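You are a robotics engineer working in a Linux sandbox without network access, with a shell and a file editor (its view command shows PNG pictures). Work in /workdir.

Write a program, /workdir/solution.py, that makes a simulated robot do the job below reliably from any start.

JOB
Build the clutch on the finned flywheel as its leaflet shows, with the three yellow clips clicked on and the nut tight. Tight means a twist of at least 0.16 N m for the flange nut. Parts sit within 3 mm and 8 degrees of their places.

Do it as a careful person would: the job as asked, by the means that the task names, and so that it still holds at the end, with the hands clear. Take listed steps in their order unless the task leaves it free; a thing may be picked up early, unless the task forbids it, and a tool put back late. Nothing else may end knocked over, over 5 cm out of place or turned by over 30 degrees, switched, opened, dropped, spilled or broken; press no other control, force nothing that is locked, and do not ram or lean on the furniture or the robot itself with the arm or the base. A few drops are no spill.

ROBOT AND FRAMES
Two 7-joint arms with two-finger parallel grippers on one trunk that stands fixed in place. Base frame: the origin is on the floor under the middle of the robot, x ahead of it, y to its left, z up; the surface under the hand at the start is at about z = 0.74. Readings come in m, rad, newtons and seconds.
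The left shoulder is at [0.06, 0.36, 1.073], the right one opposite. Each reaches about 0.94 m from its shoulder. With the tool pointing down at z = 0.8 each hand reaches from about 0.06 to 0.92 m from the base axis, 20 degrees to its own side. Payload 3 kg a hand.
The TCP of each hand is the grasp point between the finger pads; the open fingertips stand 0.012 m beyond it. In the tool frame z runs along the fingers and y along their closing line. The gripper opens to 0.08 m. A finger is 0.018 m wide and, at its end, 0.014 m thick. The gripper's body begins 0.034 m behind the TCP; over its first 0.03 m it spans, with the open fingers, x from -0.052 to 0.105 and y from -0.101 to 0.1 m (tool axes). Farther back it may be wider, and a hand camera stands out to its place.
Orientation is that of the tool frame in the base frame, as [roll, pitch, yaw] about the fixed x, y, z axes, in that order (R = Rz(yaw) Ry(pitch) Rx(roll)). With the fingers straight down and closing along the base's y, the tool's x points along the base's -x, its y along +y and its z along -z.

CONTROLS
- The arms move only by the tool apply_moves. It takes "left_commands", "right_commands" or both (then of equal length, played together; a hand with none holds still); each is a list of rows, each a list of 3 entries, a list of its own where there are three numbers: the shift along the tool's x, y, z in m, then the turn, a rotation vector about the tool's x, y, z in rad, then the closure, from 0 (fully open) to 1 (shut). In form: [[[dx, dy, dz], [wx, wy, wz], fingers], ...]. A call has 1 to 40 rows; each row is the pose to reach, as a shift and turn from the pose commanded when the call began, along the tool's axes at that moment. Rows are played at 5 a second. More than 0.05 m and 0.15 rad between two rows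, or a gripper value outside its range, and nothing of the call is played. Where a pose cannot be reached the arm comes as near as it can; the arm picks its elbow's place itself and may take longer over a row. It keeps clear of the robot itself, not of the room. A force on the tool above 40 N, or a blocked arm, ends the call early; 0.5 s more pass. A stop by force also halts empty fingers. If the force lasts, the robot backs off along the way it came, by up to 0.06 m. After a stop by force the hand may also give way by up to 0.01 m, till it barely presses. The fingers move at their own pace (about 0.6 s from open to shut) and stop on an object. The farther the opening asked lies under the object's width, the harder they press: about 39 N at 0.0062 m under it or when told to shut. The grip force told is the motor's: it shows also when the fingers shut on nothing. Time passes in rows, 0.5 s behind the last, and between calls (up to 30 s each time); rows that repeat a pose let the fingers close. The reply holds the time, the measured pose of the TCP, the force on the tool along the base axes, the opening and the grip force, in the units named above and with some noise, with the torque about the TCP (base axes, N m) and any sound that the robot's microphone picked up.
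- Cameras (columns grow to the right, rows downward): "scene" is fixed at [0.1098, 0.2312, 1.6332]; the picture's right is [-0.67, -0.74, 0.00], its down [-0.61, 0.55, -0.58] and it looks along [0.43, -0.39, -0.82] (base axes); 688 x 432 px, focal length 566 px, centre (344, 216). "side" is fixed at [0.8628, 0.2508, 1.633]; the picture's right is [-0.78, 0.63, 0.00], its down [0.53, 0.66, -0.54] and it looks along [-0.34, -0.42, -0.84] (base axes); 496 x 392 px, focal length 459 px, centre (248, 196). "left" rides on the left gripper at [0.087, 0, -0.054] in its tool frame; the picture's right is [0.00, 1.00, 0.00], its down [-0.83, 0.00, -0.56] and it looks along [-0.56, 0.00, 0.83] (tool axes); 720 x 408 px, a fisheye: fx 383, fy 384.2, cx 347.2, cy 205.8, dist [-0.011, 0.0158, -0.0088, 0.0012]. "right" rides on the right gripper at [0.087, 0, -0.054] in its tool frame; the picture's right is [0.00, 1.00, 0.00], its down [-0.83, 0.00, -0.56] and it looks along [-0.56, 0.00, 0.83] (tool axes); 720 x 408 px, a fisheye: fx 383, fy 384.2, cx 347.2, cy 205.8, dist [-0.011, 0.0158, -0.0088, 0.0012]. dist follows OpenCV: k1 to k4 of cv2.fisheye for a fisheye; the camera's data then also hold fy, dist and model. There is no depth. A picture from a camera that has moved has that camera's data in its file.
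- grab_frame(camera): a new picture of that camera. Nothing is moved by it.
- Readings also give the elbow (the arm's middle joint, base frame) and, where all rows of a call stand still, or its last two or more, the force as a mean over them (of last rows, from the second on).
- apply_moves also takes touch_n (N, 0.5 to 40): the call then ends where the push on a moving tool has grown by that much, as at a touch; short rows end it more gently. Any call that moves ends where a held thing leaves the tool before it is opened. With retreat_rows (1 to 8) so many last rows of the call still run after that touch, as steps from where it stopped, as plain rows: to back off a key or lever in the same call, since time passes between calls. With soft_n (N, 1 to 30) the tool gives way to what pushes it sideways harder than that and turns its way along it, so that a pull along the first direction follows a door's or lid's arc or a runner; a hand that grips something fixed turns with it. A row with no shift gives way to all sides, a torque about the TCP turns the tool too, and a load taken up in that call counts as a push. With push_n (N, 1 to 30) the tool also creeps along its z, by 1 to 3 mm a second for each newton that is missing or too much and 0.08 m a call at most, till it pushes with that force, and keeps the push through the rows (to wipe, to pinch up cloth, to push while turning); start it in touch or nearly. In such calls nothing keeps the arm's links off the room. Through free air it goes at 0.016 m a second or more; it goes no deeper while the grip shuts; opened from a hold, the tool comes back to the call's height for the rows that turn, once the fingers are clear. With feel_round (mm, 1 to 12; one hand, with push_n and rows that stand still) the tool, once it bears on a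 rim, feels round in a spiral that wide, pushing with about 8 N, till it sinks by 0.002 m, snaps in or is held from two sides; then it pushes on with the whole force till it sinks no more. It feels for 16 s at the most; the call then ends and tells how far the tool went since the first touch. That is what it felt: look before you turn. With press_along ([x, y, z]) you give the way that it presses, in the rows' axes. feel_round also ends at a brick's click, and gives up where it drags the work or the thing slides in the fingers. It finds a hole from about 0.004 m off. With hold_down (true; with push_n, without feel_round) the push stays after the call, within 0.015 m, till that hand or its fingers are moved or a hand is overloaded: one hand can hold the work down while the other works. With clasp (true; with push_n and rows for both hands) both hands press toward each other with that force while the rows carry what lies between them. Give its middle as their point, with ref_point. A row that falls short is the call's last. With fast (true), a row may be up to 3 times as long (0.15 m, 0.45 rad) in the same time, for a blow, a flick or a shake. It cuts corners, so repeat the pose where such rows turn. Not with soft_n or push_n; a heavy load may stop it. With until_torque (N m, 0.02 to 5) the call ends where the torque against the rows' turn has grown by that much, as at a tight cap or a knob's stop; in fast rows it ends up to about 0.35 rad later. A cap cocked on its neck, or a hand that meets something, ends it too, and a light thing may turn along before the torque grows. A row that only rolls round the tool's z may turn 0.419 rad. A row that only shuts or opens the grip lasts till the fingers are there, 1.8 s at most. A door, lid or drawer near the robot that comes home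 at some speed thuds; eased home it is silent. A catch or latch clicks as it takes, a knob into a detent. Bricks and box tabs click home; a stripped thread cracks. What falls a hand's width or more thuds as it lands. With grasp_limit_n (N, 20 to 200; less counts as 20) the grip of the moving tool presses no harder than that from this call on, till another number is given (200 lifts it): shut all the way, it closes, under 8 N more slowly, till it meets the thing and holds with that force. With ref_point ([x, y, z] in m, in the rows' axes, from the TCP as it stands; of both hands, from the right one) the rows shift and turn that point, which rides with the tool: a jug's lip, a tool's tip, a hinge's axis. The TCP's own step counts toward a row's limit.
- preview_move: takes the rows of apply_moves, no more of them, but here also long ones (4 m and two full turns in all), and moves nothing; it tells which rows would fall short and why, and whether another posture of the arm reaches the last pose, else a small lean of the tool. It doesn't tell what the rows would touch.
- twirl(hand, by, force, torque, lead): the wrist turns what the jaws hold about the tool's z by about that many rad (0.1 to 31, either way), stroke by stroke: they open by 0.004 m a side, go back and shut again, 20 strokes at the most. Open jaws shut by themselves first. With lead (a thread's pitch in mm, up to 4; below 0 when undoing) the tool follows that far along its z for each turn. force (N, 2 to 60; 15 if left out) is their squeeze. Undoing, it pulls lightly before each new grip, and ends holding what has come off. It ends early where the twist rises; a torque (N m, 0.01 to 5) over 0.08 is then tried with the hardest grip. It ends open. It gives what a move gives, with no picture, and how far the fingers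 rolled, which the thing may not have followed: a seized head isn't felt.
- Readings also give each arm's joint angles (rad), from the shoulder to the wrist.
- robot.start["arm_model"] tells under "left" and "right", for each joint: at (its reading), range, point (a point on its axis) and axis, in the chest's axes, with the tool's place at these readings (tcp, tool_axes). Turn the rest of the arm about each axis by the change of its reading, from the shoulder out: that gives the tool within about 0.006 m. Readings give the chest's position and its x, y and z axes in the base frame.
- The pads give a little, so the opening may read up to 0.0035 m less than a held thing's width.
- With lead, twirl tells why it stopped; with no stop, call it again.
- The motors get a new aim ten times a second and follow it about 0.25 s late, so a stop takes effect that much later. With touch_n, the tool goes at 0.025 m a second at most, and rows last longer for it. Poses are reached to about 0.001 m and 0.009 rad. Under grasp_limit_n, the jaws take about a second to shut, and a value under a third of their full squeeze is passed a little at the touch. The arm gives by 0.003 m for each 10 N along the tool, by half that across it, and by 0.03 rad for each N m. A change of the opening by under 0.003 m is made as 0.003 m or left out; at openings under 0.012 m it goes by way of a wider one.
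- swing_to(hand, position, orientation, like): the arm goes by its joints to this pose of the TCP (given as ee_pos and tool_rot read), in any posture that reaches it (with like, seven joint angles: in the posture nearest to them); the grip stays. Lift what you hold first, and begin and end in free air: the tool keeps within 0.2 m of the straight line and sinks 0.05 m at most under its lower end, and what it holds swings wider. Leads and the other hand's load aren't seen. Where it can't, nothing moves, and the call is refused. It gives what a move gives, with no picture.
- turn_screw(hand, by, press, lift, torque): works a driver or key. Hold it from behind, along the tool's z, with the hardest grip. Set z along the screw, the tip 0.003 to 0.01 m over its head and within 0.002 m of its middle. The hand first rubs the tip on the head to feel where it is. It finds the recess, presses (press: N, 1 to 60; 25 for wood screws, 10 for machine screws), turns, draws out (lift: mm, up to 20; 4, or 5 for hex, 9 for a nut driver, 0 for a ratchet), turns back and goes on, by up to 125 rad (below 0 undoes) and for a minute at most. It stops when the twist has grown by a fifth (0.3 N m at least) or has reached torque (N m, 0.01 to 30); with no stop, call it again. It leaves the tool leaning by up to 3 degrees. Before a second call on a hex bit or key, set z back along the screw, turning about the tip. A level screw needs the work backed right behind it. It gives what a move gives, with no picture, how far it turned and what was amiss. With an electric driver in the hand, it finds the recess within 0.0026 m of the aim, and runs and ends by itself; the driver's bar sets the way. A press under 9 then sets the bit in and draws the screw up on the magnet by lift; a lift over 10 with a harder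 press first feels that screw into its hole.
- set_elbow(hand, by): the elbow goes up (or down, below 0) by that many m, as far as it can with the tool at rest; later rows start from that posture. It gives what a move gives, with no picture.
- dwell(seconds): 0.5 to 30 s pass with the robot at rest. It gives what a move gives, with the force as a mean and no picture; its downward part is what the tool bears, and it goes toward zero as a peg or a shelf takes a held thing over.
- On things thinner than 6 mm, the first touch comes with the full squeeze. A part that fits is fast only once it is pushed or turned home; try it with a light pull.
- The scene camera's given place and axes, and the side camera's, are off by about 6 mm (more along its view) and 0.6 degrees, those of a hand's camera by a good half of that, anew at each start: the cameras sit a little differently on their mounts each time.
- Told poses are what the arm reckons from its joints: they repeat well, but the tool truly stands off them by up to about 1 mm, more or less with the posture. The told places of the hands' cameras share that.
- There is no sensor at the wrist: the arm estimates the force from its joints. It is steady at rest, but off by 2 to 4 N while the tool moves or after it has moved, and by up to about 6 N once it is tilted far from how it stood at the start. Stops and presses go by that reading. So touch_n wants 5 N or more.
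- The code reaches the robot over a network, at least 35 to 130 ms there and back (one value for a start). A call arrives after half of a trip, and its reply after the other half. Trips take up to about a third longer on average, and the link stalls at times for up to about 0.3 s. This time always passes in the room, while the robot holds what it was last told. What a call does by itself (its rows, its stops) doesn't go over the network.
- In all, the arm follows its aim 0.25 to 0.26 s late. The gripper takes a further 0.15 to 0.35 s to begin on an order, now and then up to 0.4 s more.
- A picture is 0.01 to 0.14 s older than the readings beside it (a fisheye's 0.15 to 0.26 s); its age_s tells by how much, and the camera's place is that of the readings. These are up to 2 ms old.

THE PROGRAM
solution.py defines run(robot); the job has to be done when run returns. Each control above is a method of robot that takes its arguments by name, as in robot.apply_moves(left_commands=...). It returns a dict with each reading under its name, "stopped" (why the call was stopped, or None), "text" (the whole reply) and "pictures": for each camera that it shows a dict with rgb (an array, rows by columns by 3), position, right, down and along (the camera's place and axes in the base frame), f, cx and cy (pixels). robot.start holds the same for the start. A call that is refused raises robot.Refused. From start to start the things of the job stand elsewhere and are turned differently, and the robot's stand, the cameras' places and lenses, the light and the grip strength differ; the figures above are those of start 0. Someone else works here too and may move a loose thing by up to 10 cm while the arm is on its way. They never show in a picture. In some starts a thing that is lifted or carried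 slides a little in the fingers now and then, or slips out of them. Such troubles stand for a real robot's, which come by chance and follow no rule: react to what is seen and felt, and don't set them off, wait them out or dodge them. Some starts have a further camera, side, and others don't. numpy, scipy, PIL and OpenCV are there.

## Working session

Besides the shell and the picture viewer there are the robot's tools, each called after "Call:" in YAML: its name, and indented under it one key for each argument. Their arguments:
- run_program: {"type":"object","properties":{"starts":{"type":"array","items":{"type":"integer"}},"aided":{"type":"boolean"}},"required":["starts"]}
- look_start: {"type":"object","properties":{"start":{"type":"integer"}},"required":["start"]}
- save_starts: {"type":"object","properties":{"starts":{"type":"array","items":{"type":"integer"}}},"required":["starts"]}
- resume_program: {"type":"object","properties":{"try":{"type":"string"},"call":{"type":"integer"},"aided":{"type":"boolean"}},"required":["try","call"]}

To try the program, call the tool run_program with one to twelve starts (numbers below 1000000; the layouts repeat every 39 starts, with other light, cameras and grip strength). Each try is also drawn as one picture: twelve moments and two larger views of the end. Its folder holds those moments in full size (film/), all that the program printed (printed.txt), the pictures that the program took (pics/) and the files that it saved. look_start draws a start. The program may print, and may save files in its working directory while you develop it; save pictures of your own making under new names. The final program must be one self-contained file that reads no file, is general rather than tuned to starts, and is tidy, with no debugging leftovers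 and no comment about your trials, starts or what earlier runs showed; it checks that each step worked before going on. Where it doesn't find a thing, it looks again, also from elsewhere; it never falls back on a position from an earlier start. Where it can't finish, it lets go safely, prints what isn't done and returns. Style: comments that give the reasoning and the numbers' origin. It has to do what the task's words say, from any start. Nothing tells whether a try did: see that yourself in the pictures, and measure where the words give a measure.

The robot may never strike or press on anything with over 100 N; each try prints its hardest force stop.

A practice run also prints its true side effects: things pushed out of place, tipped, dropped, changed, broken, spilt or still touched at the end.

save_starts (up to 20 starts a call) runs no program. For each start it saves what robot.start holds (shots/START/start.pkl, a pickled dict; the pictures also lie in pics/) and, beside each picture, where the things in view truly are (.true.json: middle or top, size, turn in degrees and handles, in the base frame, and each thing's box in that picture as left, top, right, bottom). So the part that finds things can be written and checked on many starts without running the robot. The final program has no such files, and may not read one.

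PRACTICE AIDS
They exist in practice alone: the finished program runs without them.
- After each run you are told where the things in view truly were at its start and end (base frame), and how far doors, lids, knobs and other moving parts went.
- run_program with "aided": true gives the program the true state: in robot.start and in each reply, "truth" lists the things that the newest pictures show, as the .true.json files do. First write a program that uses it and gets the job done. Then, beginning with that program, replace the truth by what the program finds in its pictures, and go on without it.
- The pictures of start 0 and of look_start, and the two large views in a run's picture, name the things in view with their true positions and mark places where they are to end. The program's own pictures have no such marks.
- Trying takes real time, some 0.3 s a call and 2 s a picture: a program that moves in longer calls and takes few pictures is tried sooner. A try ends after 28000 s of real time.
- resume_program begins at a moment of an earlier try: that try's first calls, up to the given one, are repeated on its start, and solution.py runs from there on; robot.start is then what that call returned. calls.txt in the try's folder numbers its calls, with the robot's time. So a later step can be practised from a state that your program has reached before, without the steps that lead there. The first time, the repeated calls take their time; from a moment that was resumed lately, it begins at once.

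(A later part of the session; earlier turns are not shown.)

```bash
cd /workdir; cat src/70_job.py
```

```text
# ---------------------------------------------------------------------------
# Handling
# ---------------------------------------------------------------------------

class Load:
    """A part in the fingers; held is its pose in the tool frame."""

    def __init__(self, part, grip, held):
        self.part, self.grip, self.held, self.width = part, grip, held, grip.hand.opening
        self.as_taken = held

    def hang(self, lean):
        """How far the part, the fingertips, or (with 3 mm to spare) the gripper's body reach below the TCP."""
        points = np.vstack([Part(self.part.shape, self.held).rims(), box((-9, 9), (0,), (12,)), box((-55,), (0,), (-32,))])
        return -(points @ tool_axes(0.0, lean)[2]).min()

    def tcp_for(self, place, yaw, lean=0.0, point=(0, 0, 0)):
        """Where the TCP has to be for this point of the part to be at that place."""
        return place - tool_axes(yaw, lean) @ self.held(point)


def back_to(height, pos, yaw, lean):
    """The point at this height on the tool's axis."""
    axis = tool_axes(yaw, lean)[:, 2]
    return pos + axis * (height - pos[2]) / axis[2]


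class Handler:
    """Looks for parts, takes them, carries them and puts them down."""

    def __init__(self, robot):
        self.hands = [Hand(robot, side) for side in ("left", "right")]
        self.bench = Bench()
        self.attempt = None         # the grip that is being tried, as in Bench.mishaps
        self.last_held = np.array([0.6, 0.0, TABLE])      # where a hand last had a part

    def free_height(self, hand):
        """The TCP's height at which the fingers and their load pass 16 mm over the stud, or a nut on its tip."""
        top = STUD_TOP + NUT_TOP * self.bench.count_seated(DRUM)
        return self.bench.level + (top + 16) * MM + (hand.load.hang(hand.lean) if hand.load else TIP)

    def go(self, hand, pos, yaw=None, lean=None, **options):
        # After a push the hand stands off the pose that it was sent to, which a second move takes out.
        if hand.move(pos, yaw, lean, **options) and np.linalg.norm(hand.pos - pos) > 3 * MM:
            hand.move(pos, **options)
        self.check(hand, pos)

    def check(self, hand, pos):
        self.check_load(hand)
        if hand.stopped or np.linalg.norm(hand.pos - pos) > 6 * MM:
            raise Trouble(f"the {hand.side} hand did not get where it was sent")

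    def check_load(self, hand):
        if hand.load:
            self.last_held = hand.pos
        if hand.load and hand.opening < hand.load.width - 3.5 * MM:
            name, hand.load = hand.load.part.shape.name, None
            raise Trouble(f"the {name} has left the fingers")

    def rise(self, hand, height=None):
        height = height or self.free_height(hand)
        if hand.pos[2] < height - 3 * MM:
            self.go(hand, back_to(height, hand.pos, hand.yaw, hand.lean))

    def route(self, hand, end):
        """Stances that lead to this one, and whether they leave enough room.

        Where turning on the way would be tight, the hand turns upright on the spot.
        """
        hub = np.append(hand.shoulder[:2] + (0.45, -0.2 * hand.out), max(hand.pos[2], end[0][2]))
        routes = [[end]] + [[(at, np.clip(yaw, *hand.yaw_range(at)), 0.0) for yaw in (hand.yaw, end[1])] + [end]
                            for at in (hand.pos, end[0], hub)]

        def room(tool):
            return min(hand.room(self.bench.fixtures, tool, hand.opening), tool.pos[2] - self.free_height(hand) + 0.02)

        def least_room(route):
            postures = [hand.joints] + [hand.posture(*stance) for stance in route]
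            return (min(room(hand.chain(joints)[0]) for leg in zip(postures, postures[1:])
                        for joints in np.linspace(*leg, 2 + int(abs(leg[1] - leg[0]).max() / 0.1)))
                    - max(hand.stretch(*stance) > REACH for stance in route))

        # No route has more room than its ends.
        enough = min(0.015, room(hand.pose) - 2 * MM, room(tool_pose(*end)) - 2 * MM)
        route = next((route for route in routes if least_room(route) >= enough), None)
        return route or max(routes, key=least_room), bool(route)

    def travel(self, hand, pos, yaw, lean=0.0):
        """Go up, across and, if pos is lower than the free height, stop above it."""
        end = (back_to(max(self.free_height(hand), pos[2]), pos, yaw, lean), yaw, lean)
        # A swing that untwists the arm sags by up to 40 mm, so it may have to begin higher.
        for lift in (0, 0.04, 0.08):
            self.rise(hand, self.free_height(hand) + lift)
            route, roomy = self.route(hand, end)
            if roomy:
                break
        for stance in route:
            if np.linalg.norm(stance[0] - hand.pos) > 2 * MM or abs(stance[1] - hand.yaw) + abs(stance[2] - hand.lean) > 0.03:
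                hand.swing(*stance)
                self.check(hand, stance[0])

    def carry(self, hand, pos, yaw, lean=0.0):
        """Take the load to above pos on the low way. False, with no move made, if there is none."""
        way = low_way(self.bench, hand, pos, yaw, lean)
        if way:
            if way[0][0][2] > hand.pos[2] + 2 * MM:
                self.go(hand, way[0][0], pace=0.012)
            hand.follow(way[1:])
            self.check(hand, way[-1][0])
        return bool(way)

    def park(self, hand):
        pos = np.array([0.38, 0.36 * hand.out, self.bench.level + 0.31])
        if np.linalg.norm(hand.pos - pos) > 0.02:
            self.travel(hand, pos, 0.0)

    def use(self, hand):
        for other in self.hands:
            if other is not hand:
                self.park(other)

    def survey(self, again=False):
        """Picture the whole table from 0.25 m up, in three rows, and find everything anew.

        To look again, rows are added in between and farther out, as far as the last survey showed room for them.
        """
        bench, views = self.bench, []
        for hand, rows, extra in zip(self.hands, ((0.17,), (-0.35, -0.09)), ((0.04, 0.3), (-0.44, -0.22))):
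            self.use(hand)
            hand.set_jaws(WIDE)
            mine, xs = [], [0.37, 0.51, 0.64, 0.77]
            for y in sorted(rows + extra * again):
                for x in xs:
                    pos = np.array([x + 0.05 * (y in extra), y, bench.level + 0.25])
                    if y in rows or hand.stretch(pos, 0.0) < REACH and hand.room(bench.fixtures, tool_pose(pos, 0.0), WIDE) > 0.015:
                        self.travel(hand, pos, 0.0)
                        mine.append(hand.look())
                xs.reverse()
            if hand.wood is None:
                find_pads(hand, mine[0])
                hand.wood = np.median(np.vstack([view.chroma[view.clear > 0] for view in mine]), axis=0) @ (1, 1j)
            views += mine
        bench.take_in(views)

    def look_at_shims(self):
        """Picture the shims closely from two sides, which tells how each lies. The rack is found by them."""
        bench = self.bench
        shims = sorted((part for part in bench.loose if part.shape is SHIM), key=lambda part: part.middle[1])
        while shims:
            centre = np.append(shims[len(shims) // 2].middle[:2], bench.level)
            hand = min(self.hands, key=lambda h: apart(h.shoulder, centre) - 0.1 * (h.side == "right"))
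            self.use(hand)
            yaw, views = bearing(centre - hand.shoulder), []
            for aside in (0.035, -0.035):
                self.travel(hand, centre + 0.13 * UP + aside * heading(yaw + np.pi / 2), yaw)
                views.append(hand.look())
            bench.rack = bench.rack or find_rack(views, centre)
            for shim in [shim for shim in shims if apart(shim.middle, centre) < 0.075]:
                shims.remove(shim)
                shim.pose = bench.find_rest(views, shim)

    def locate(self, view, part, least=0.5):
        """Measure an upright part that should be within 15 mm of where it was seen last. False if it is not there."""
        shape, starts = part.shape, [part.pose]
        for _, pose in search(view, shape, part.middle, 0.015, max(0.4 * MM, shape.radius / 70), 2):
            if shape.period:
                starts.append(Pose.flat(pose.pos, part.yaw + wrap(pose.yaw - part.yaw, shape.period)))
            else:
                starts.append(Pose(pose.pos, part.pose.axes))
        if part is self.bench.flywheel:
            starts += [turn_to_match([view], shape, start) for start in starts]
        pose = max((fit([view], shape, start, on_table(shape)) for start in starts), key=lambda p: match([view], shape, p))
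        # Glare can wash a colour out, so a very good match is believed without it.
        if match([view], shape, pose) < (least if coloured(view, shape, pose) else 0.85):
            return False
        part.pose = stand_clip([view], pose.pos) if shape is CLIP else pose
        return True

    def locate_flywheel(self, view):
        flywheel = self.bench.flywheel
        # The drum hides much of the flywheel, and is then the better mark.
        drum = Part(DRUM, Pose(flywheel.middle + DRUM_SEAT * MM * UP))
        if self.bench.count_seated(BUSH) and self.locate(view, drum):
            flywheel.pose.pos[:2] = drum.middle[:2]
        if not self.locate(view, flywheel):
            raise Trouble("the flywheel is not where it was")

    def study(self, place, shapes, but=None):
        """Picture a place from three sides. Returns a part of one of these shapes that lies near it, any way up, or None."""
        bench, place = self.bench, np.append(place[:2], self.bench.level)
        hand = max(self.hands, key=lambda h: len(viewpoints(bench, h, place)) - apart(h.shoulder, place))
        stances = viewpoints(bench, hand, place)
        if not stances:
            return None
        self.use(hand)
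        hand.set_jaws(WIDE)
        views, others = [], [other for other in bench.parts() if other not in (but, bench.rack)]
        for stance in stances:
            self.travel(hand, *stance)
            views.append(hand.look())
            for other in others:
                other.hide_in(views[-1])
        spots = odd_spots(views, place, 0.07, MM, others)[:2]
        spots += [place] * all(apart(place, spot) > 4 * MM for spot in spots)
        part, merit = max((find_any_way(views, shape, spot) for shape in shapes for spot in spots),
                          key=lambda found: found[1])
        # The right shape scores 0.6 or more, a wrong one under 0.4.
        return part if merit > 0.5 else None

    def find_again(self, part):
        found = self.study(part.middle, [part.shape], part)
        if not found:
            self.bench.ghosts.append((part.shape, part.middle))
            raise Trouble(f"the {part.shape.name} is not where it was")
        part.pose, axis = found.pose, found.pose.axes[:, 2]
        # The ends of a lying clip look alike. If it was put down lying, it still points the same way.
        if part.shape is CLIP and abs(axis[2]) < 0.5 and axis @ part.axis < 0:
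            part.pose = part.pose @ CLIP_FLIPPED

    def find_fallen(self):
        """Study the places where something unknown lies, for as long as a part is missing."""
        bench, studied = self.bench, []
        for spot in sorted(bench.spots, key=lambda spot: apart(spot, self.last_held)):
            shapes = list(filter(bench.missing, KIT))
            if shapes and len(studied) < 6 and all(apart(spot, other) > 0.025 for other in studied):
                studied.append(spot)
                if part := self.study(spot, shapes):
                    bench.add(part)

    def examine(self, part, grip):
        """Hover over a part as for this grip, and measure it and its neighbours."""
        hand = grip.hand
        if part.fallen and not self.bench.racked(part):
            return          # it has just been studied
        self.use(hand)
        self.attempt = (hand, *grip.stance(part)[:2])
        self.travel(hand, *grip.stance(part))
        view = hand.look()
        for other in self.bench.loose:
            if other is not part and apart(other.middle, part.middle) < 0.09:
                pose = fit([view], other.shape, other.pose, on_table(other.shape), (10, 6, 3, 2))
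                if match([view], other.shape, pose) > 0.7:
                    other.pose = pose
        if part is self.bench.flywheel:
            self.locate_flywheel(view)
        # An upright part shows 80 % of its edges or more, a shoe on its back still 60 %.
        elif not self.locate(view, part, 0.7):
            self.find_again(part)

    def take(self, part, grip):
        """Grip a part, see how it sits in the fingers, and lift it by 15 mm."""
        hand, shape, hold = grip.hand, part.shape, grip.hold
        self.use(hand)
        hand.set_jaws(hold.opening)
        pos, yaw, lean = grip.stance(part)
        self.attempt = (hand, pos, yaw)
        if apart(back_to(hand.pos[2], pos, yaw, lean), hand.pos) > 0.01 or abs(yaw - hand.yaw) + abs(lean - hand.lean) > 0.1:
            self.travel(hand, pos, yaw, lean)
        # The last picture is taken with the fingertips still 12 mm or more above the part.
        low = max(part.rims()[:, 2].max() + 0.012 + TIP, pos[2] + 0.03)
        self.go(hand, back_to(low, pos, yaw, lean), yaw, lean)
        view = hand.look()
        part.pose = fit([view], shape, part.pose, on_table(shape))
        if match([view], shape, part.pose) < 0.4:
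            raise Trouble(f"the {shape.name} is not where it was")
        pos, yaw, lean = grip.stance(part)
        self.go(hand, back_to(low - 0.008, pos, yaw, lean), yaw, lean)
        if hold.feel:
            self.go(hand, back_to(pos[2] + 3 * MM, pos, yaw, lean), pace=0.004, touch_n=8)
            if hand.move(pos - 4 * MM * UP, pace=0.0006, touch_n=5):
                raise Trouble(f"the fingertips did not touch down beside the {shape.name}")
        else:
            self.go(hand, pos, pace=0.004, touch_n=8)
        hand.set_jaws(0.0)
        # The pads give by up to 3.5 mm. On a fallen part they may miss its flange, which is 8 mm wider than the rest.
        if not max(hold.width - (10 if part.fallen else 4) * MM, hold.width / 2) < hand.opening < hold.width + 3 * MM:
            raise Trouble(f"the jaws closed to {hand.opening / MM:.1f} mm on the {shape.name}")
        held = hand.pose.inverse() @ part.pose
        held.pos[1] -= (hand.pose.inverse()(Pose.flat(part.pose.pos, part.yaw)(hold.point)))[1]   # the jaws centre it
        view = hand.look()
        held = view.tool.inverse() @ refit(view, shape, view.tool @ held, on_table(shape), heading(yaw))
        hand.load, self.attempt = Load(part, grip, held), None
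        self.go(hand, back_to(hand.pos[2] + 0.015, hand.pos, hand.yaw, lean), pace=0.005)

    def measure_load(self, hand, view):
        """See whether the load still sits as it was taken.

        One camera cannot tell how far along its line of sight a part is; that was known only while the part lay
        on the table. So it is fitted across that line alone, and once it has slid it has to be taken anew.
< truncated lines 292-493 >
...es off. Seated parts stay on their pins.

        It is tipped along the jaws' closing line; across that line it would only swivel between the pads.
        """
        bench, hand, flywheel = self.bench, self.worker, self.bench.flywheel
        obstacles = bench.obstacles(flywheel)

        def path(grip, toward):
            # The arm gives by 2 mm under the flywheel's weight, which is to rest on the rim.
            rim, hinge = flywheel.middle + DISC.radius * heading(toward), heading(toward + np.pi / 2)
            return [Pose(rim - 2 * MM * UP, spin(angle * hinge)) @ Pose(-rim) @ tool_pose(*grip.stance(flywheel))
                    for angle in np.linspace(0, SLOPE, 13)]

        def rate(cost, grip, toward):
            # What slides off lands 25 mm beyond the rim. It gets by best where no pivot pin stands.
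            poses, landing = path(grip, toward), flywheel.middle + (DISC.radius + 0.025) * heading(toward)
            if (np.linalg.norm(bench.bare - landing, axis=1).min() > 0.02
                    or min(hand.room(obstacles, pose, grip.hold.width) for pose in poses[::3]) < 5 * MM
                    or np.linalg.norm(hand.wrist(poses[-1]) - hand.shoulder) > REACH
                    or not hand.can_follow(hand.posture(*grip.stance(flywheel)), poses)):
                return np.inf
            return (cost + abs(wrap(toward - flywheel.yaw - 1.7, TURN / 3))
                    + 100 * max(0.04 - np.linalg.norm((obstacles - landing)[:, :2], axis=1).min(), 0)
                    + sum(2 + 2 * np.cos(toward - earlier) for earlier in self.tipped))

        plans = [(cost, grip, grip.stance(flywheel)[1] + side)
                 for cost, grip in grips(bench, flywheel, [hand], [0.0]) for side in (np.pi / 2, -np.pi / 2)]
        cost, grip, toward = min(((rate(*plan), *plan[1:]) for plan in plans), key=lambda plan: plan[0], default=[np.inf] * 3)
        if cost == np.inf:
            return self.fetch(flywheel, self.staging(), self.suits_flywheel)
        self.take(flywheel, grip)
        self.tipped.append(toward)
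        poses = path(grip, toward)
        self.go(hand, poses[0].pos + 2 * MM * UP, pace=0.005)
        hand.pass_through(poses + poses[-1:] * 4 + poses[::-1])
        self.check(hand, poses[0].pos)
        self.release(hand, grip.hold.opening)

    def measure_flywheel(self, view):
        flywheel, shape = self.bench.flywheel, self.bench.flywheel.shape
        start = Pose.flat(np.append(flywheel.middle[:2], self.bench.level), flywheel.yaw)
        flywheel.pose = fit([view], shape, start, spread(2, 0.2, 0, 0.03), (8, 5, 3, 2, 2))
        if match([view], shape, flywheel.pose) < 0.45:
            self.locate_flywheel(view)

    def aim(self, seat):
        """The TCP's place with the load on its seat, its place with the load 3 mm over the pin or stud, and the yaw."""
        load, target = self.worker.load, self.bench.flywheel.pose @ seat
        shape = load.part.shape
        yaw = seat_yaw(self.bench, shape, seat, load.grip)[1]
        if shape is SHOE:
            yaw += wrap(target.yaw - (Pose(axes=tool_axes(yaw)) @ load.held).yaw)
        goal = load.tcp_for(target.pos, yaw)
        top = PIVOT_TOP if shape in (SHIM, SHOE, CLIP) else STUD_TOP
        return goal, np.append(goal[:2], self.bench.level + (top + 3) * MM + load.hang(0.0)), yaw

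    def bring_over(self, seat):
        """Carry the load to beside the flywheel, see there whether it has slid, and go straight in to above its seat."""
        bench, hand = self.bench, self.worker
        shape, centre = hand.load.part.shape, bench.flywheel.middle
        middle = (bench.flywheel.pose @ seat)(shape.middle)
        outward = heading(bearing((middle if shape in (SHIM, SHOE, CLIP) else hand.pos) - centre))
        _, above, yaw = self.aim(seat)
        beside = self.carry(hand, above + (beside_flywheel(shape) - apart(middle, centre)) * outward + 2 * MM * UP, yaw)
        bench.pending = (shape, seat)       # should it slip out from here on, it may well land on its seat
        if beside:
            view = hand.look()
            self.measure_load(hand, view)
            self.measure_flywheel(view)
            _, above, yaw = self.aim(seat)
            self.rise(hand, above[2] + 4 * MM)
            self.go(hand, np.append(above[:2], hand.pos[2]), yaw, pace=0.012)
        else:
            self.travel(hand, above, yaw)

    def line_up(self, seat):
        """Bring the load exactly over the pin or stud that it goes onto. Returns the TCP's place once it is seated.

        Part and flywheel are measured in the same picture, so that what is left of the camera's error cancels.
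        """
        hand = self.worker
        self.rise(hand, self.aim(seat)[1][2])
        for _ in range(4):
            view = hand.look()
            self.measure_load(hand, view)
            self.measure_flywheel(view)
            goal, above, yaw = self.aim(seat)
            low = hand.pos[2] < above[2] + 6 * MM
            if low and apart(goal, hand.pos) < 0.4 * MM and abs(yaw - hand.yaw) < 0.012:
                break
            if not low or apart(goal, hand.pos) > 1.5 * MM or abs(yaw - hand.yaw) > 0.008:
                self.go(hand, np.append(goal[:2], max(hand.pos[2], above[2])), yaw)
            if not low:
                self.go(hand, above, pace=0.005, touch_n=8)
            hand.settle(above)
        return goal

    def lower(self, pos, pace=0.002, touch_n=6):
        """Go down to pos till something is felt; returns by how much the hand stays above it."""
        self.worker.move(np.append(self.worker.pos[:2], pos[2]), pace=pace, touch_n=touch_n)
        self.check_load(self.worker)
        return self.worker.pos[2] - pos[2]

    def drop_shim(self, goal):
        # The fingertips stop 2 mm over the guide pins; the shim falls the rest of the way down its pivot.
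        self.lower((self.bench.level + 33 * MM + TIP) * UP)
        return self.worker.pos[2] - goal[2] < (PIVOT_TOP - DISC_TOP - 1.5) * MM

    def lower_shoe(self, goal):
        # 2.5 mm above its seat the gripper's body is still 3 mm clear of the stud.
        # The pivot's chamfer guides it the last half millimetre, which takes some 6 N.
        short = self.lower(goal + 2.5 * MM * UP, touch_n=13)
        if short > 1.5 * MM:
            self.worker.ease()
        # A fingertip that meets the next shoe stops it 5 mm short, but on both its pins. On top of the guide it is 7 mm.
        return short < 5.8 * MM

    def click_clip(self, goal):
        hand = self.worker
        # It meets its pin 3.5 mm above the seat, and snaps on at 25 N or less.
        if self.lower(goal, 0.001, 5) > 5 * MM:
            return False
        for force in (27, 30):
            if not hand.snapped:
                hand.press(force, 14)
                hand.ease()
        return True

    def lower_bush(self, goal):
        hand = self.worker
        if self.lower(goal, 0.003, 10) > 26 * MM:
            return False
        hand.press(20, 10)
        hand.ease()
        return True

    def lower_drum(self, goal):
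        hand = self.worker
        # Its bore meets the bush 18 mm above the seat, and may be a push fit on it.
        if self.lower(goal, 0.003) > 21 * MM:
            return False
        hand.press(28, 16)
        hand.ease()
        return True

    def start_nut(self, goal):
        # The stud's tip enters it by 3 mm before the thread begins, 7.5 mm above the seat.
        if self.lower(goal, 0.001, 5) > 9.5 * MM:
            return False
        self.worker.roll(STROKE, LEAD * STROKE)
        return True

    def find_on_seat(self, shape, seat, yaw=None):
        """The pose, on the flywheel, of a part that is on its seat or up to 18 mm above it; else None.

        yaw is the turn of a nut or drum, if that is known.
        """
        view, flywheel = self.worker.look(), self.bench.flywheel
        self.measure_flywheel(view)
        behind, poses = (assembly(self.bench.seated), flywheel.pose), []
        for height in np.arange(0, 19, 2) * MM:
            pose = flywheel.pose @ seat.nudged(np.r_[height * UP, 0, 0, 0])
            if shape in (DRUM, NUT):
                pose = turn_to_match([view], shape, pose) if yaw is None else Pose.flat(pose.pos, yaw)
            poses.append(fit([view], shape, pose, spread(0.3, 2, 0.02, 0.05 * bool(shape.period)), behind=behind))
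        pose = max(poses, key=lambda p: match([view], shape, p, behind))
        if match([view], shape, pose, behind) > 0.6 and coloured(view, shape, pose):
            return flywheel.pose.inverse() @ pose

    def make_sure(self, shape, seat):
        """See that the part is home, else bring it home; then note it there."""
        bench, hand = self.bench, self.worker
        self.use(hand)
        # A clip that has not clicked stands only 2 mm proud. Unless it was heard to snap, it is pushed once more.
        unsure = shape is CLIP and not hand.snapped
        for attempt in range(4):
            yaw = hand.mid_yaw(bench.flywheel.middle) + STROKE / 2 if shape is NUT else hand.yaw
            if attempt:
                yaw += 0.7 * np.sign(hand.mid_yaw(bench.flywheel.middle) - yaw)
            self.travel(hand, bench.flywheel.middle + 0.11 * UP + 0.015 * heading(yaw), yaw)
            found = self.find_on_seat(shape, seat)
            if not found and attempt:
                bench.note(pending=None)
                if shape is NUT:
                    self.clear_stud()
                return False
            if not found:
                continue
            if shape is NUT:
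                found = self.screw_down(found, seat)
            # A shim that hangs on its pin is taken down by the shoe.
            if shape in (SHIM, NUT) or found.pos[2] - seat.pos[2] < 2 * MM and found.tilt < 0.07 and not unsure:
                bench.note(seated=(shape, Pose.flat(np.append(found.pos[:2], seat.pos[2]), found.yaw)))
                self.moves = 0
                return True
            self.push_home(shape, found)
            unsure = False
        raise Trouble(f"the {shape.name} does not go home")

    def push_home(self, shape, found):
        """Push with the fingertips on a part that stands proud of its seat."""
        bench, hand = self.bench, self.worker
        # Where the fingertips go, and how far apart: on the drum's web and the bush's shoulder, else shut on top.
        point, opening = {DRUM: ((0, 0, DRUM_WEB), 40), BUSH: ((0, 0, BUSH_FLANGE), 23), CLIP: ((0, 0, CLIP_TOP), 0),
                          SHOE: ((*27 * heading(0.7)[:2], SHOE_TOP), 0)}[shape]
        tips = (bench.flywheel.pose @ found)(np.array(point) * MM)
        yaw = bearing(bench.flywheel.middle - tips) if shape in (CLIP, SHOE) else hand.yaw + np.pi / 2
        hand.set_jaws(opening * MM)
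        self.travel(hand, tips, hand.wound(yaw, tips))
        self.lower(tips + TIP * UP, 0.004)
        hand.press(28 if shape in (CLIP, DRUM) else 15, 14)
        hand.ease()
        self.release(hand, 30 * MM + opening * MM)

    def clear_stud(self):
        """A nut that is not seen square on the stud may sit cocked on its tip. If the jaws meet it there, take it off."""
        hand, nut = self.worker, Part(NUT, Pose(self.bench.flywheel.middle + (STUD_TOP - 5) * MM * UP))
        grip = Grip(hand, Hold((0, 0, 3), [], 44, 19), hand.mid_yaw(nut.middle) - STROKE / 2, 0.0, 0.0)
        pos, yaw, _ = grip.stance(nut)
        hand.set_jaws(grip.hold.opening)
        self.travel(hand, pos, yaw)
        self.lower(pos, 0.004)
        hand.set_jaws(0.0)
        if hand.opening < 14 * MM:      # the bare stud
            return self.release(hand, grip.hold.opening)
        hand.roll(-STROKE, -LEAD * STROKE)
        hand.load = Load(nut, grip, hand.pose.inverse() @ nut.pose)
        hand.load.width = min(hand.opening, 19 * MM)        # it may yet turn its flats to the jaws
        raise Trouble("the nut sat cocked on the stud")

    def screw_down(self, nut, seat):
        """Turn the nut stroke by stroke till it is tight. Poses are on the flywheel."""
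        bench, hand = self.bench, self.worker
        hand.set_jaws(30 * MM)
        idle = []
        for _ in range(18):
            top_yaw, there = hand.mid_yaw(bench.flywheel.middle) + STROKE / 2, bench.flywheel.pose @ nut
            yaw = top_yaw + wrap(there.yaw + np.pi / 2 - top_yaw, TURN / 6)
            self.go(hand, there.pos + (5 * MM + TIP) * UP, yaw, pace=0.005)
            self.grip_nut()
            idle.append(hand.torque[2])
            if nut.pos[2] - seat.pos[2] > 2.5 * MM:
                hand.roll(STROKE, LEAD * STROKE)
            elif self.pull_tight(np.median(idle)):
                self.release(hand, 30 * MM)
                return nut
            hand.set_jaws(30 * MM)
            hand.roll(np.round((hand.yaw - top_yaw) / (TURN / 6)) * TURN / 6)
            nut = self.find_on_seat(NUT, seat, hand.yaw + np.pi / 2)
            if not nut:
                raise Trouble("the nut is not to be seen on the stud")
        raise Trouble("the nut does not get tight")

    def grip_nut(self):
        """Shut the jaws on the flats. On the corners, 22 mm apart, their width tells how far to turn, but not which way."""
        hand = self.worker
        for way in (1, -1, 1, -1):
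            hand.set_jaws(0.0)
            width = hand.opening + 0.5 * MM         # what the pads give
            if 17 * MM < width < 19.7 * MM:
                return
            hand.set_jaws(30 * MM)
            hand.roll(way * (TURN / 12 - np.arccos(min(width / (22 * MM), 1))))
        raise Trouble("the jaws do not meet the nut's flats")

    def pull_tight(self, idle):
        """One more stroke; True if it took enough twist. idle is what the torque reads with no load.

        The flywheel stands loose and turns along at 0.1 N m. Pushed onto the table with
        15 N it holds about 0.4 N m, and its slipping then keeps the thread from harm.
        """
        hand = self.worker
        hand.roll(STROKE - 0.3, step=0.13, wait=6, push_n=15, until_torque=0.3)
        # After a long stroke the reading is off by up to 0.2 N m, after a short and slow one by 0.06.
        hand.roll(0.2, step=0.03, wait=6, push_n=15)
        twist = hand.torque[2] - idle
        hand.roll(-0.01)
        hand.ease()
        return twist > TIGHT + 0.08


def run(robot):
    job = Job(robot)
    try:
        job.build()
        print("The clutch is built.")
    except (Trouble, robot.Refused) as trouble:
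        job.let_go()
        missing = [f"{len(seats) - job.bench.count_seated(shape)} x {shape.name}"
                   for shape, seats in SEATS.items() if job.bench.count_seated(shape) < len(seats)]
        print(f"Given up, as {trouble}. Not done: {', '.join(missing)}.")
    for hand in job.hands:
        try:
            job.park(hand)
        except (Trouble, robot.Refused) as trouble:
            print(f"While drawing back: {trouble}.")
```

```bash
cd /workdir; sed -n 288,497p src/70_job.py
```

```text
        """See whether the load still sits as it was taken.

        One camera cannot tell how far along its line of sight a part is; that was known only while the part lay
        on the table. So it is fitted across that line alone, and once it has slid it has to be taken anew.
        """
        load, shape = hand.load, hand.load.part.shape
        start = view.tool @ load.as_taken
        sight = start(shape.middle + shape.height / 2 * UP) - view.camera.pos
        across = np.cross(sight, view.tool.axes[:, 1]) / np.linalg.norm(sight)
        doubt = spread(0, 0, 0.02, 0.03 * bool(shape.period))
        doubt[:3, :2] = np.c_[across, 0.5 * view.tool.axes[:, 1]] * MM
        pose = refit(view, shape, start, doubt, across)
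        load.held = view.tool.inverse() @ pose
        # A part that sits still is found within 0.3 mm, with 60 % of its edges or more.
        if (match([view], shape, pose) < 0.45 or pose.tilt > 0.12
                or np.linalg.norm(pose(shape.middle) - start(shape.middle)) > 0.7 * MM):
            raise Slid(f"the {shape.name} has slid in the fingers")
        Part(shape, pose).hide_in(view)

    def put_down(self, hand, near, suits=lambda part: True):
        """Set the load on the bare table, at a place and turn that suit what is to follow."""
        load, lean = hand.load, hand.load.grip.last_lean
        part, shape = load.part, load.part.shape
        obstacles, opening, hang = self.bench.obstacles(part), load.grip.hold.opening, load.hang(lean)
        for place in free_places(self.bench, part, near)[:1500:3]:
            tries = []
            for yaw in ALL_ROUND[::2]:
                yaw = hand.wound(yaw, place)
                pos = np.append(load.tcp_for(place, yaw, lean, shape.middle)[:2], place[2] + hang)
                tries.append((effort(hand, obstacles, pos, yaw, lean, opening), pos, yaw))
            for cost, pos, yaw in sorted(tries, key=lambda t: t[0])[:3]:
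                turned = (tool_pose(pos, yaw, lean) @ load.held).yaw if shape.period else 0.0
                part.pose = Pose.flat(place, turned) @ Pose(-shape.middle)
                if cost < np.inf and suits(part) and hand.reaches(pos, yaw, lean):
                    if not self.carry(hand, pos, yaw, lean):
                        self.travel(hand, pos, yaw, lean)
                        self.go(hand, back_to(pos[2] + 0.02, pos, yaw, lean), pace=0.015)
                    hand.move(pos - 0.5 * MM * UP, pace=0.003, touch_n=6)
                    self.check_load(hand)
                    part.axis = (hand.pose @ load.held).axes[:, 2]
                    self.release(hand, opening)
                    return
        raise Trouble(f"there is no free place for the {shape.name}")

    def release(self, hand, opening):
        hand.set_jaws(opening)
        hand.load = None
        self.rise(hand)


# ---------------------------------------------------------------------------
# The job
# ---------------------------------------------------------------------------

STROKE = 4 * TURN / 6           # four flats of the nut, well within the last joint's range
LEAD = 1.25 * MM / TURN         # the M8 stud's thread, per rad
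TIGHT = 0.16                    # N m, as asked
SLOPE = 0.85                    # the tilt at which a loose part slides, even at a friction of 1
PATIENCE = 20                   # setbacks after which the job is given up


class Job(Handler):
    def __init__(self, robot):
        super().__init__(robot)
        self.worker, self.calibrated = None, []
        self.moves = 0              # how often a part was moved since the last one was seated
        self.tipped = []            # the yaws toward which the flywheel has been tipped

    def build(self):
        """The leaflet's order: shims, shoes, clips, bush, drum, nut."""
        setbacks, ready = 0, False
        for shape, seats in SEATS.items():
            while self.bench.count_seated(shape) < len(seats):
                try:
                    if not ready:
                        self.prepare()
                        ready = True
                    if self.bench.pending:
                        self.make_sure(*self.bench.pending)
                    else:
                        self.mount(shape)
                except Trouble as trouble:
                    setbacks += 1
                    print(f"Setback {setbacks}: {trouble}.")
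                    if setbacks >= PATIENCE:
                        raise
                    self.bench.mishaps += [self.attempt] * bool(self.attempt)
                    self.let_go()
                    ready, self.attempt = False, None

    def let_go(self):
        """Put down what is held and draw the hands back."""
        for hand in self.hands:
            for _ in range(2):
                try:
                    if hand.load:
                        self.bench.note(pending=None)
                        self.put_down(hand, self.staging())
                except Trouble as trouble:
                    print(f"While putting down: {trouble}.")
            if hand.load:       # then it is set on whatever is below it
                hand.move(np.append(hand.pos[:2], self.bench.level + TIP), pace=0.005, touch_n=6)
                hand.load = None
            if hand.closure == 1:
                hand.set_jaws(hand.opening + 8 * MM)
            if hand.pos[2] < self.free_height(hand) - 3 * MM:
                hand.move(back_to(self.free_height(hand), hand.pos, hand.yaw, hand.lean), pace=0.015)

    def staging(self):
        """A point between the flywheel and the robot's middle, near which parts are put down."""
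        return (self.bench.flywheel.middle + (0.5, -0.1 if self.worker is self.hands[1] else 0.1, 0)) / 2

    def prepare(self):
        """Find everything, see that a hand can work all round the flywheel, and measure that closely."""
        bench = self.bench
        self.survey()
        if any(map(bench.missing, KIT)):
            self.survey(again=True)
        self.look_at_shims()
        self.find_fallen()
        flywheel = bench.flywheel
        by_nearness = sorted(self.hands, key=lambda h: apart(h.shoulder, flywheel.middle) - 0.1 * (h is self.worker))
        able = [hand for hand in by_nearness if can_work(bench, hand, flywheel.middle)]
        self.worker = hand = (able or by_nearness)[0]
        if not able or any(in_the_way(bench, part, self.hands) is flywheel for part in bench.loose):
            self.fetch(flywheel, flywheel.middle, self.suits_flywheel)
        self.use(hand)
        hand.set_jaws(WIDE)
        views = []
        for i, turn in enumerate((-0.7,) if hand in self.calibrated else (-0.7, -2.1, 0.7, 2.1)):
            yaw = hand.mid_yaw(flywheel.middle) - hand.out * turn
            self.travel(hand, flywheel.middle + (0.1 + 0.04 * (i == 0)) * UP + 0.015 * heading(yaw), yaw)
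            views.append(hand.look())
            if i == 0:
                self.locate_flywheel(views[0])
        if hand not in self.calibrated:
            flywheel.pose = calibrate(hand, views, flywheel.shape, flywheel.pose)
            if match(views, flywheel.shape, flywheel.pose) < 0.55:
                raise Trouble("the pictures of the flywheel do not agree")
            bench.level = flywheel.pose.pos[2]
            self.calibrated.append(hand)

    def suits_flywheel(self, flywheel):
        """A place that stays good even if the flywheel is set down 10 mm off."""
        return (can_work(self.bench, self.worker, flywheel.middle + (0.01, 0, 0))
                and not any(in_the_way(self.bench, part, self.hands) is flywheel for part in self.bench.loose))

    def fetch(self, part, near, suits):
        """Bring a part to where the working hand can take it upright, with either hand and leaning if need be."""
        for examined in (False, True):
            options = grips(self.bench, part, self.hands, LEANS)
            if not options:
                raise Trouble(f"no hand can get at the {part.shape.name}")
            grip = min(options, key=lambda pair: pair[0] + 0.3 * (pair[1].hand is not self.worker))[1]
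            if not examined:
                self.examine(part, grip)
        self.take(part, grip)
        self.put_down(grip.hand, near, suits)

    def mount(self, shape):
        """Get one more part of this kind onto the flywheel, or at least nearer to it."""
        bench, hand = self.bench, self.worker
        parts = [part for part in bench.loose if part.shape is shape]
        self.moves += 1
        if self.moves % 12 == 0:
            raise Trouble("moving parts about does not help")
        if bench.missing(shape):
            self.tip_flywheel()         # it may have fallen onto that
            raise Trouble(f"a {shape.name} was not to be seen on the table")
        part = min(parts, key=lambda p: (not straight_on(bench, p, hand), apart(p.middle, bench.flywheel.middle)))
        plan = straight_on(bench, part, hand)
        if plan:
            self.examine(part, plan[0])
            plan = straight_on(bench, part, hand)
        if not plan:
            other = in_the_way(bench, part, self.hands)
            if other is bench.flywheel:
                return self.fetch(other, other.middle, self.suits_flywheel)
            if other:
                return self.fetch(other, self.staging(), lambda p: straight_on(bench, p, hand))
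            return self.fetch(part, self.staging(), lambda p: straight_on(bench, p, hand))
        grip, seat = plan
        self.take(part, grip)
        try:
            self.put_on(part, seat)
        except Slid as slid:
            print(f"Putting it back, as {slid}.")
            bench.note(pending=None)
            self.put_down(hand, self.staging(), lambda p: straight_on(bench, p, hand))

    def put_on(self, part, seat):
        bench, hand, shape = self.bench, self.worker, part.shape
        insert = {SHIM: self.drop_shim, SHOE: self.lower_shoe, CLIP: self.click_clip,
                  BUSH: self.lower_bush, DRUM: self.lower_drum, NUT: self.start_nut}[shape]
        hand.snapped = False
        self.bring_over(seat)
        if not any(insert(self.line_up(seat)) for _ in range(2)):
            raise Trouble(f"the {shape.name} would not go on")
        bench.loose.remove(part)
        self.release(hand, hand.opening + 8 * MM)
        bench.note(pending=(shape, seat))
        if not self.make_sure(shape, seat):
            raise Trouble(f"the {shape.name} is not on its seat")

    def tip_flywheel(self):
        """Tip it over its rim, so that what lies loose on it slides off. Seated parts stay on their pins.

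        It is tipped along the jaws' closing line; across that line it would only swivel between the pads.
        """
        bench, hand, flywheel = self.bench, self.worker, self.bench.flywheel
```

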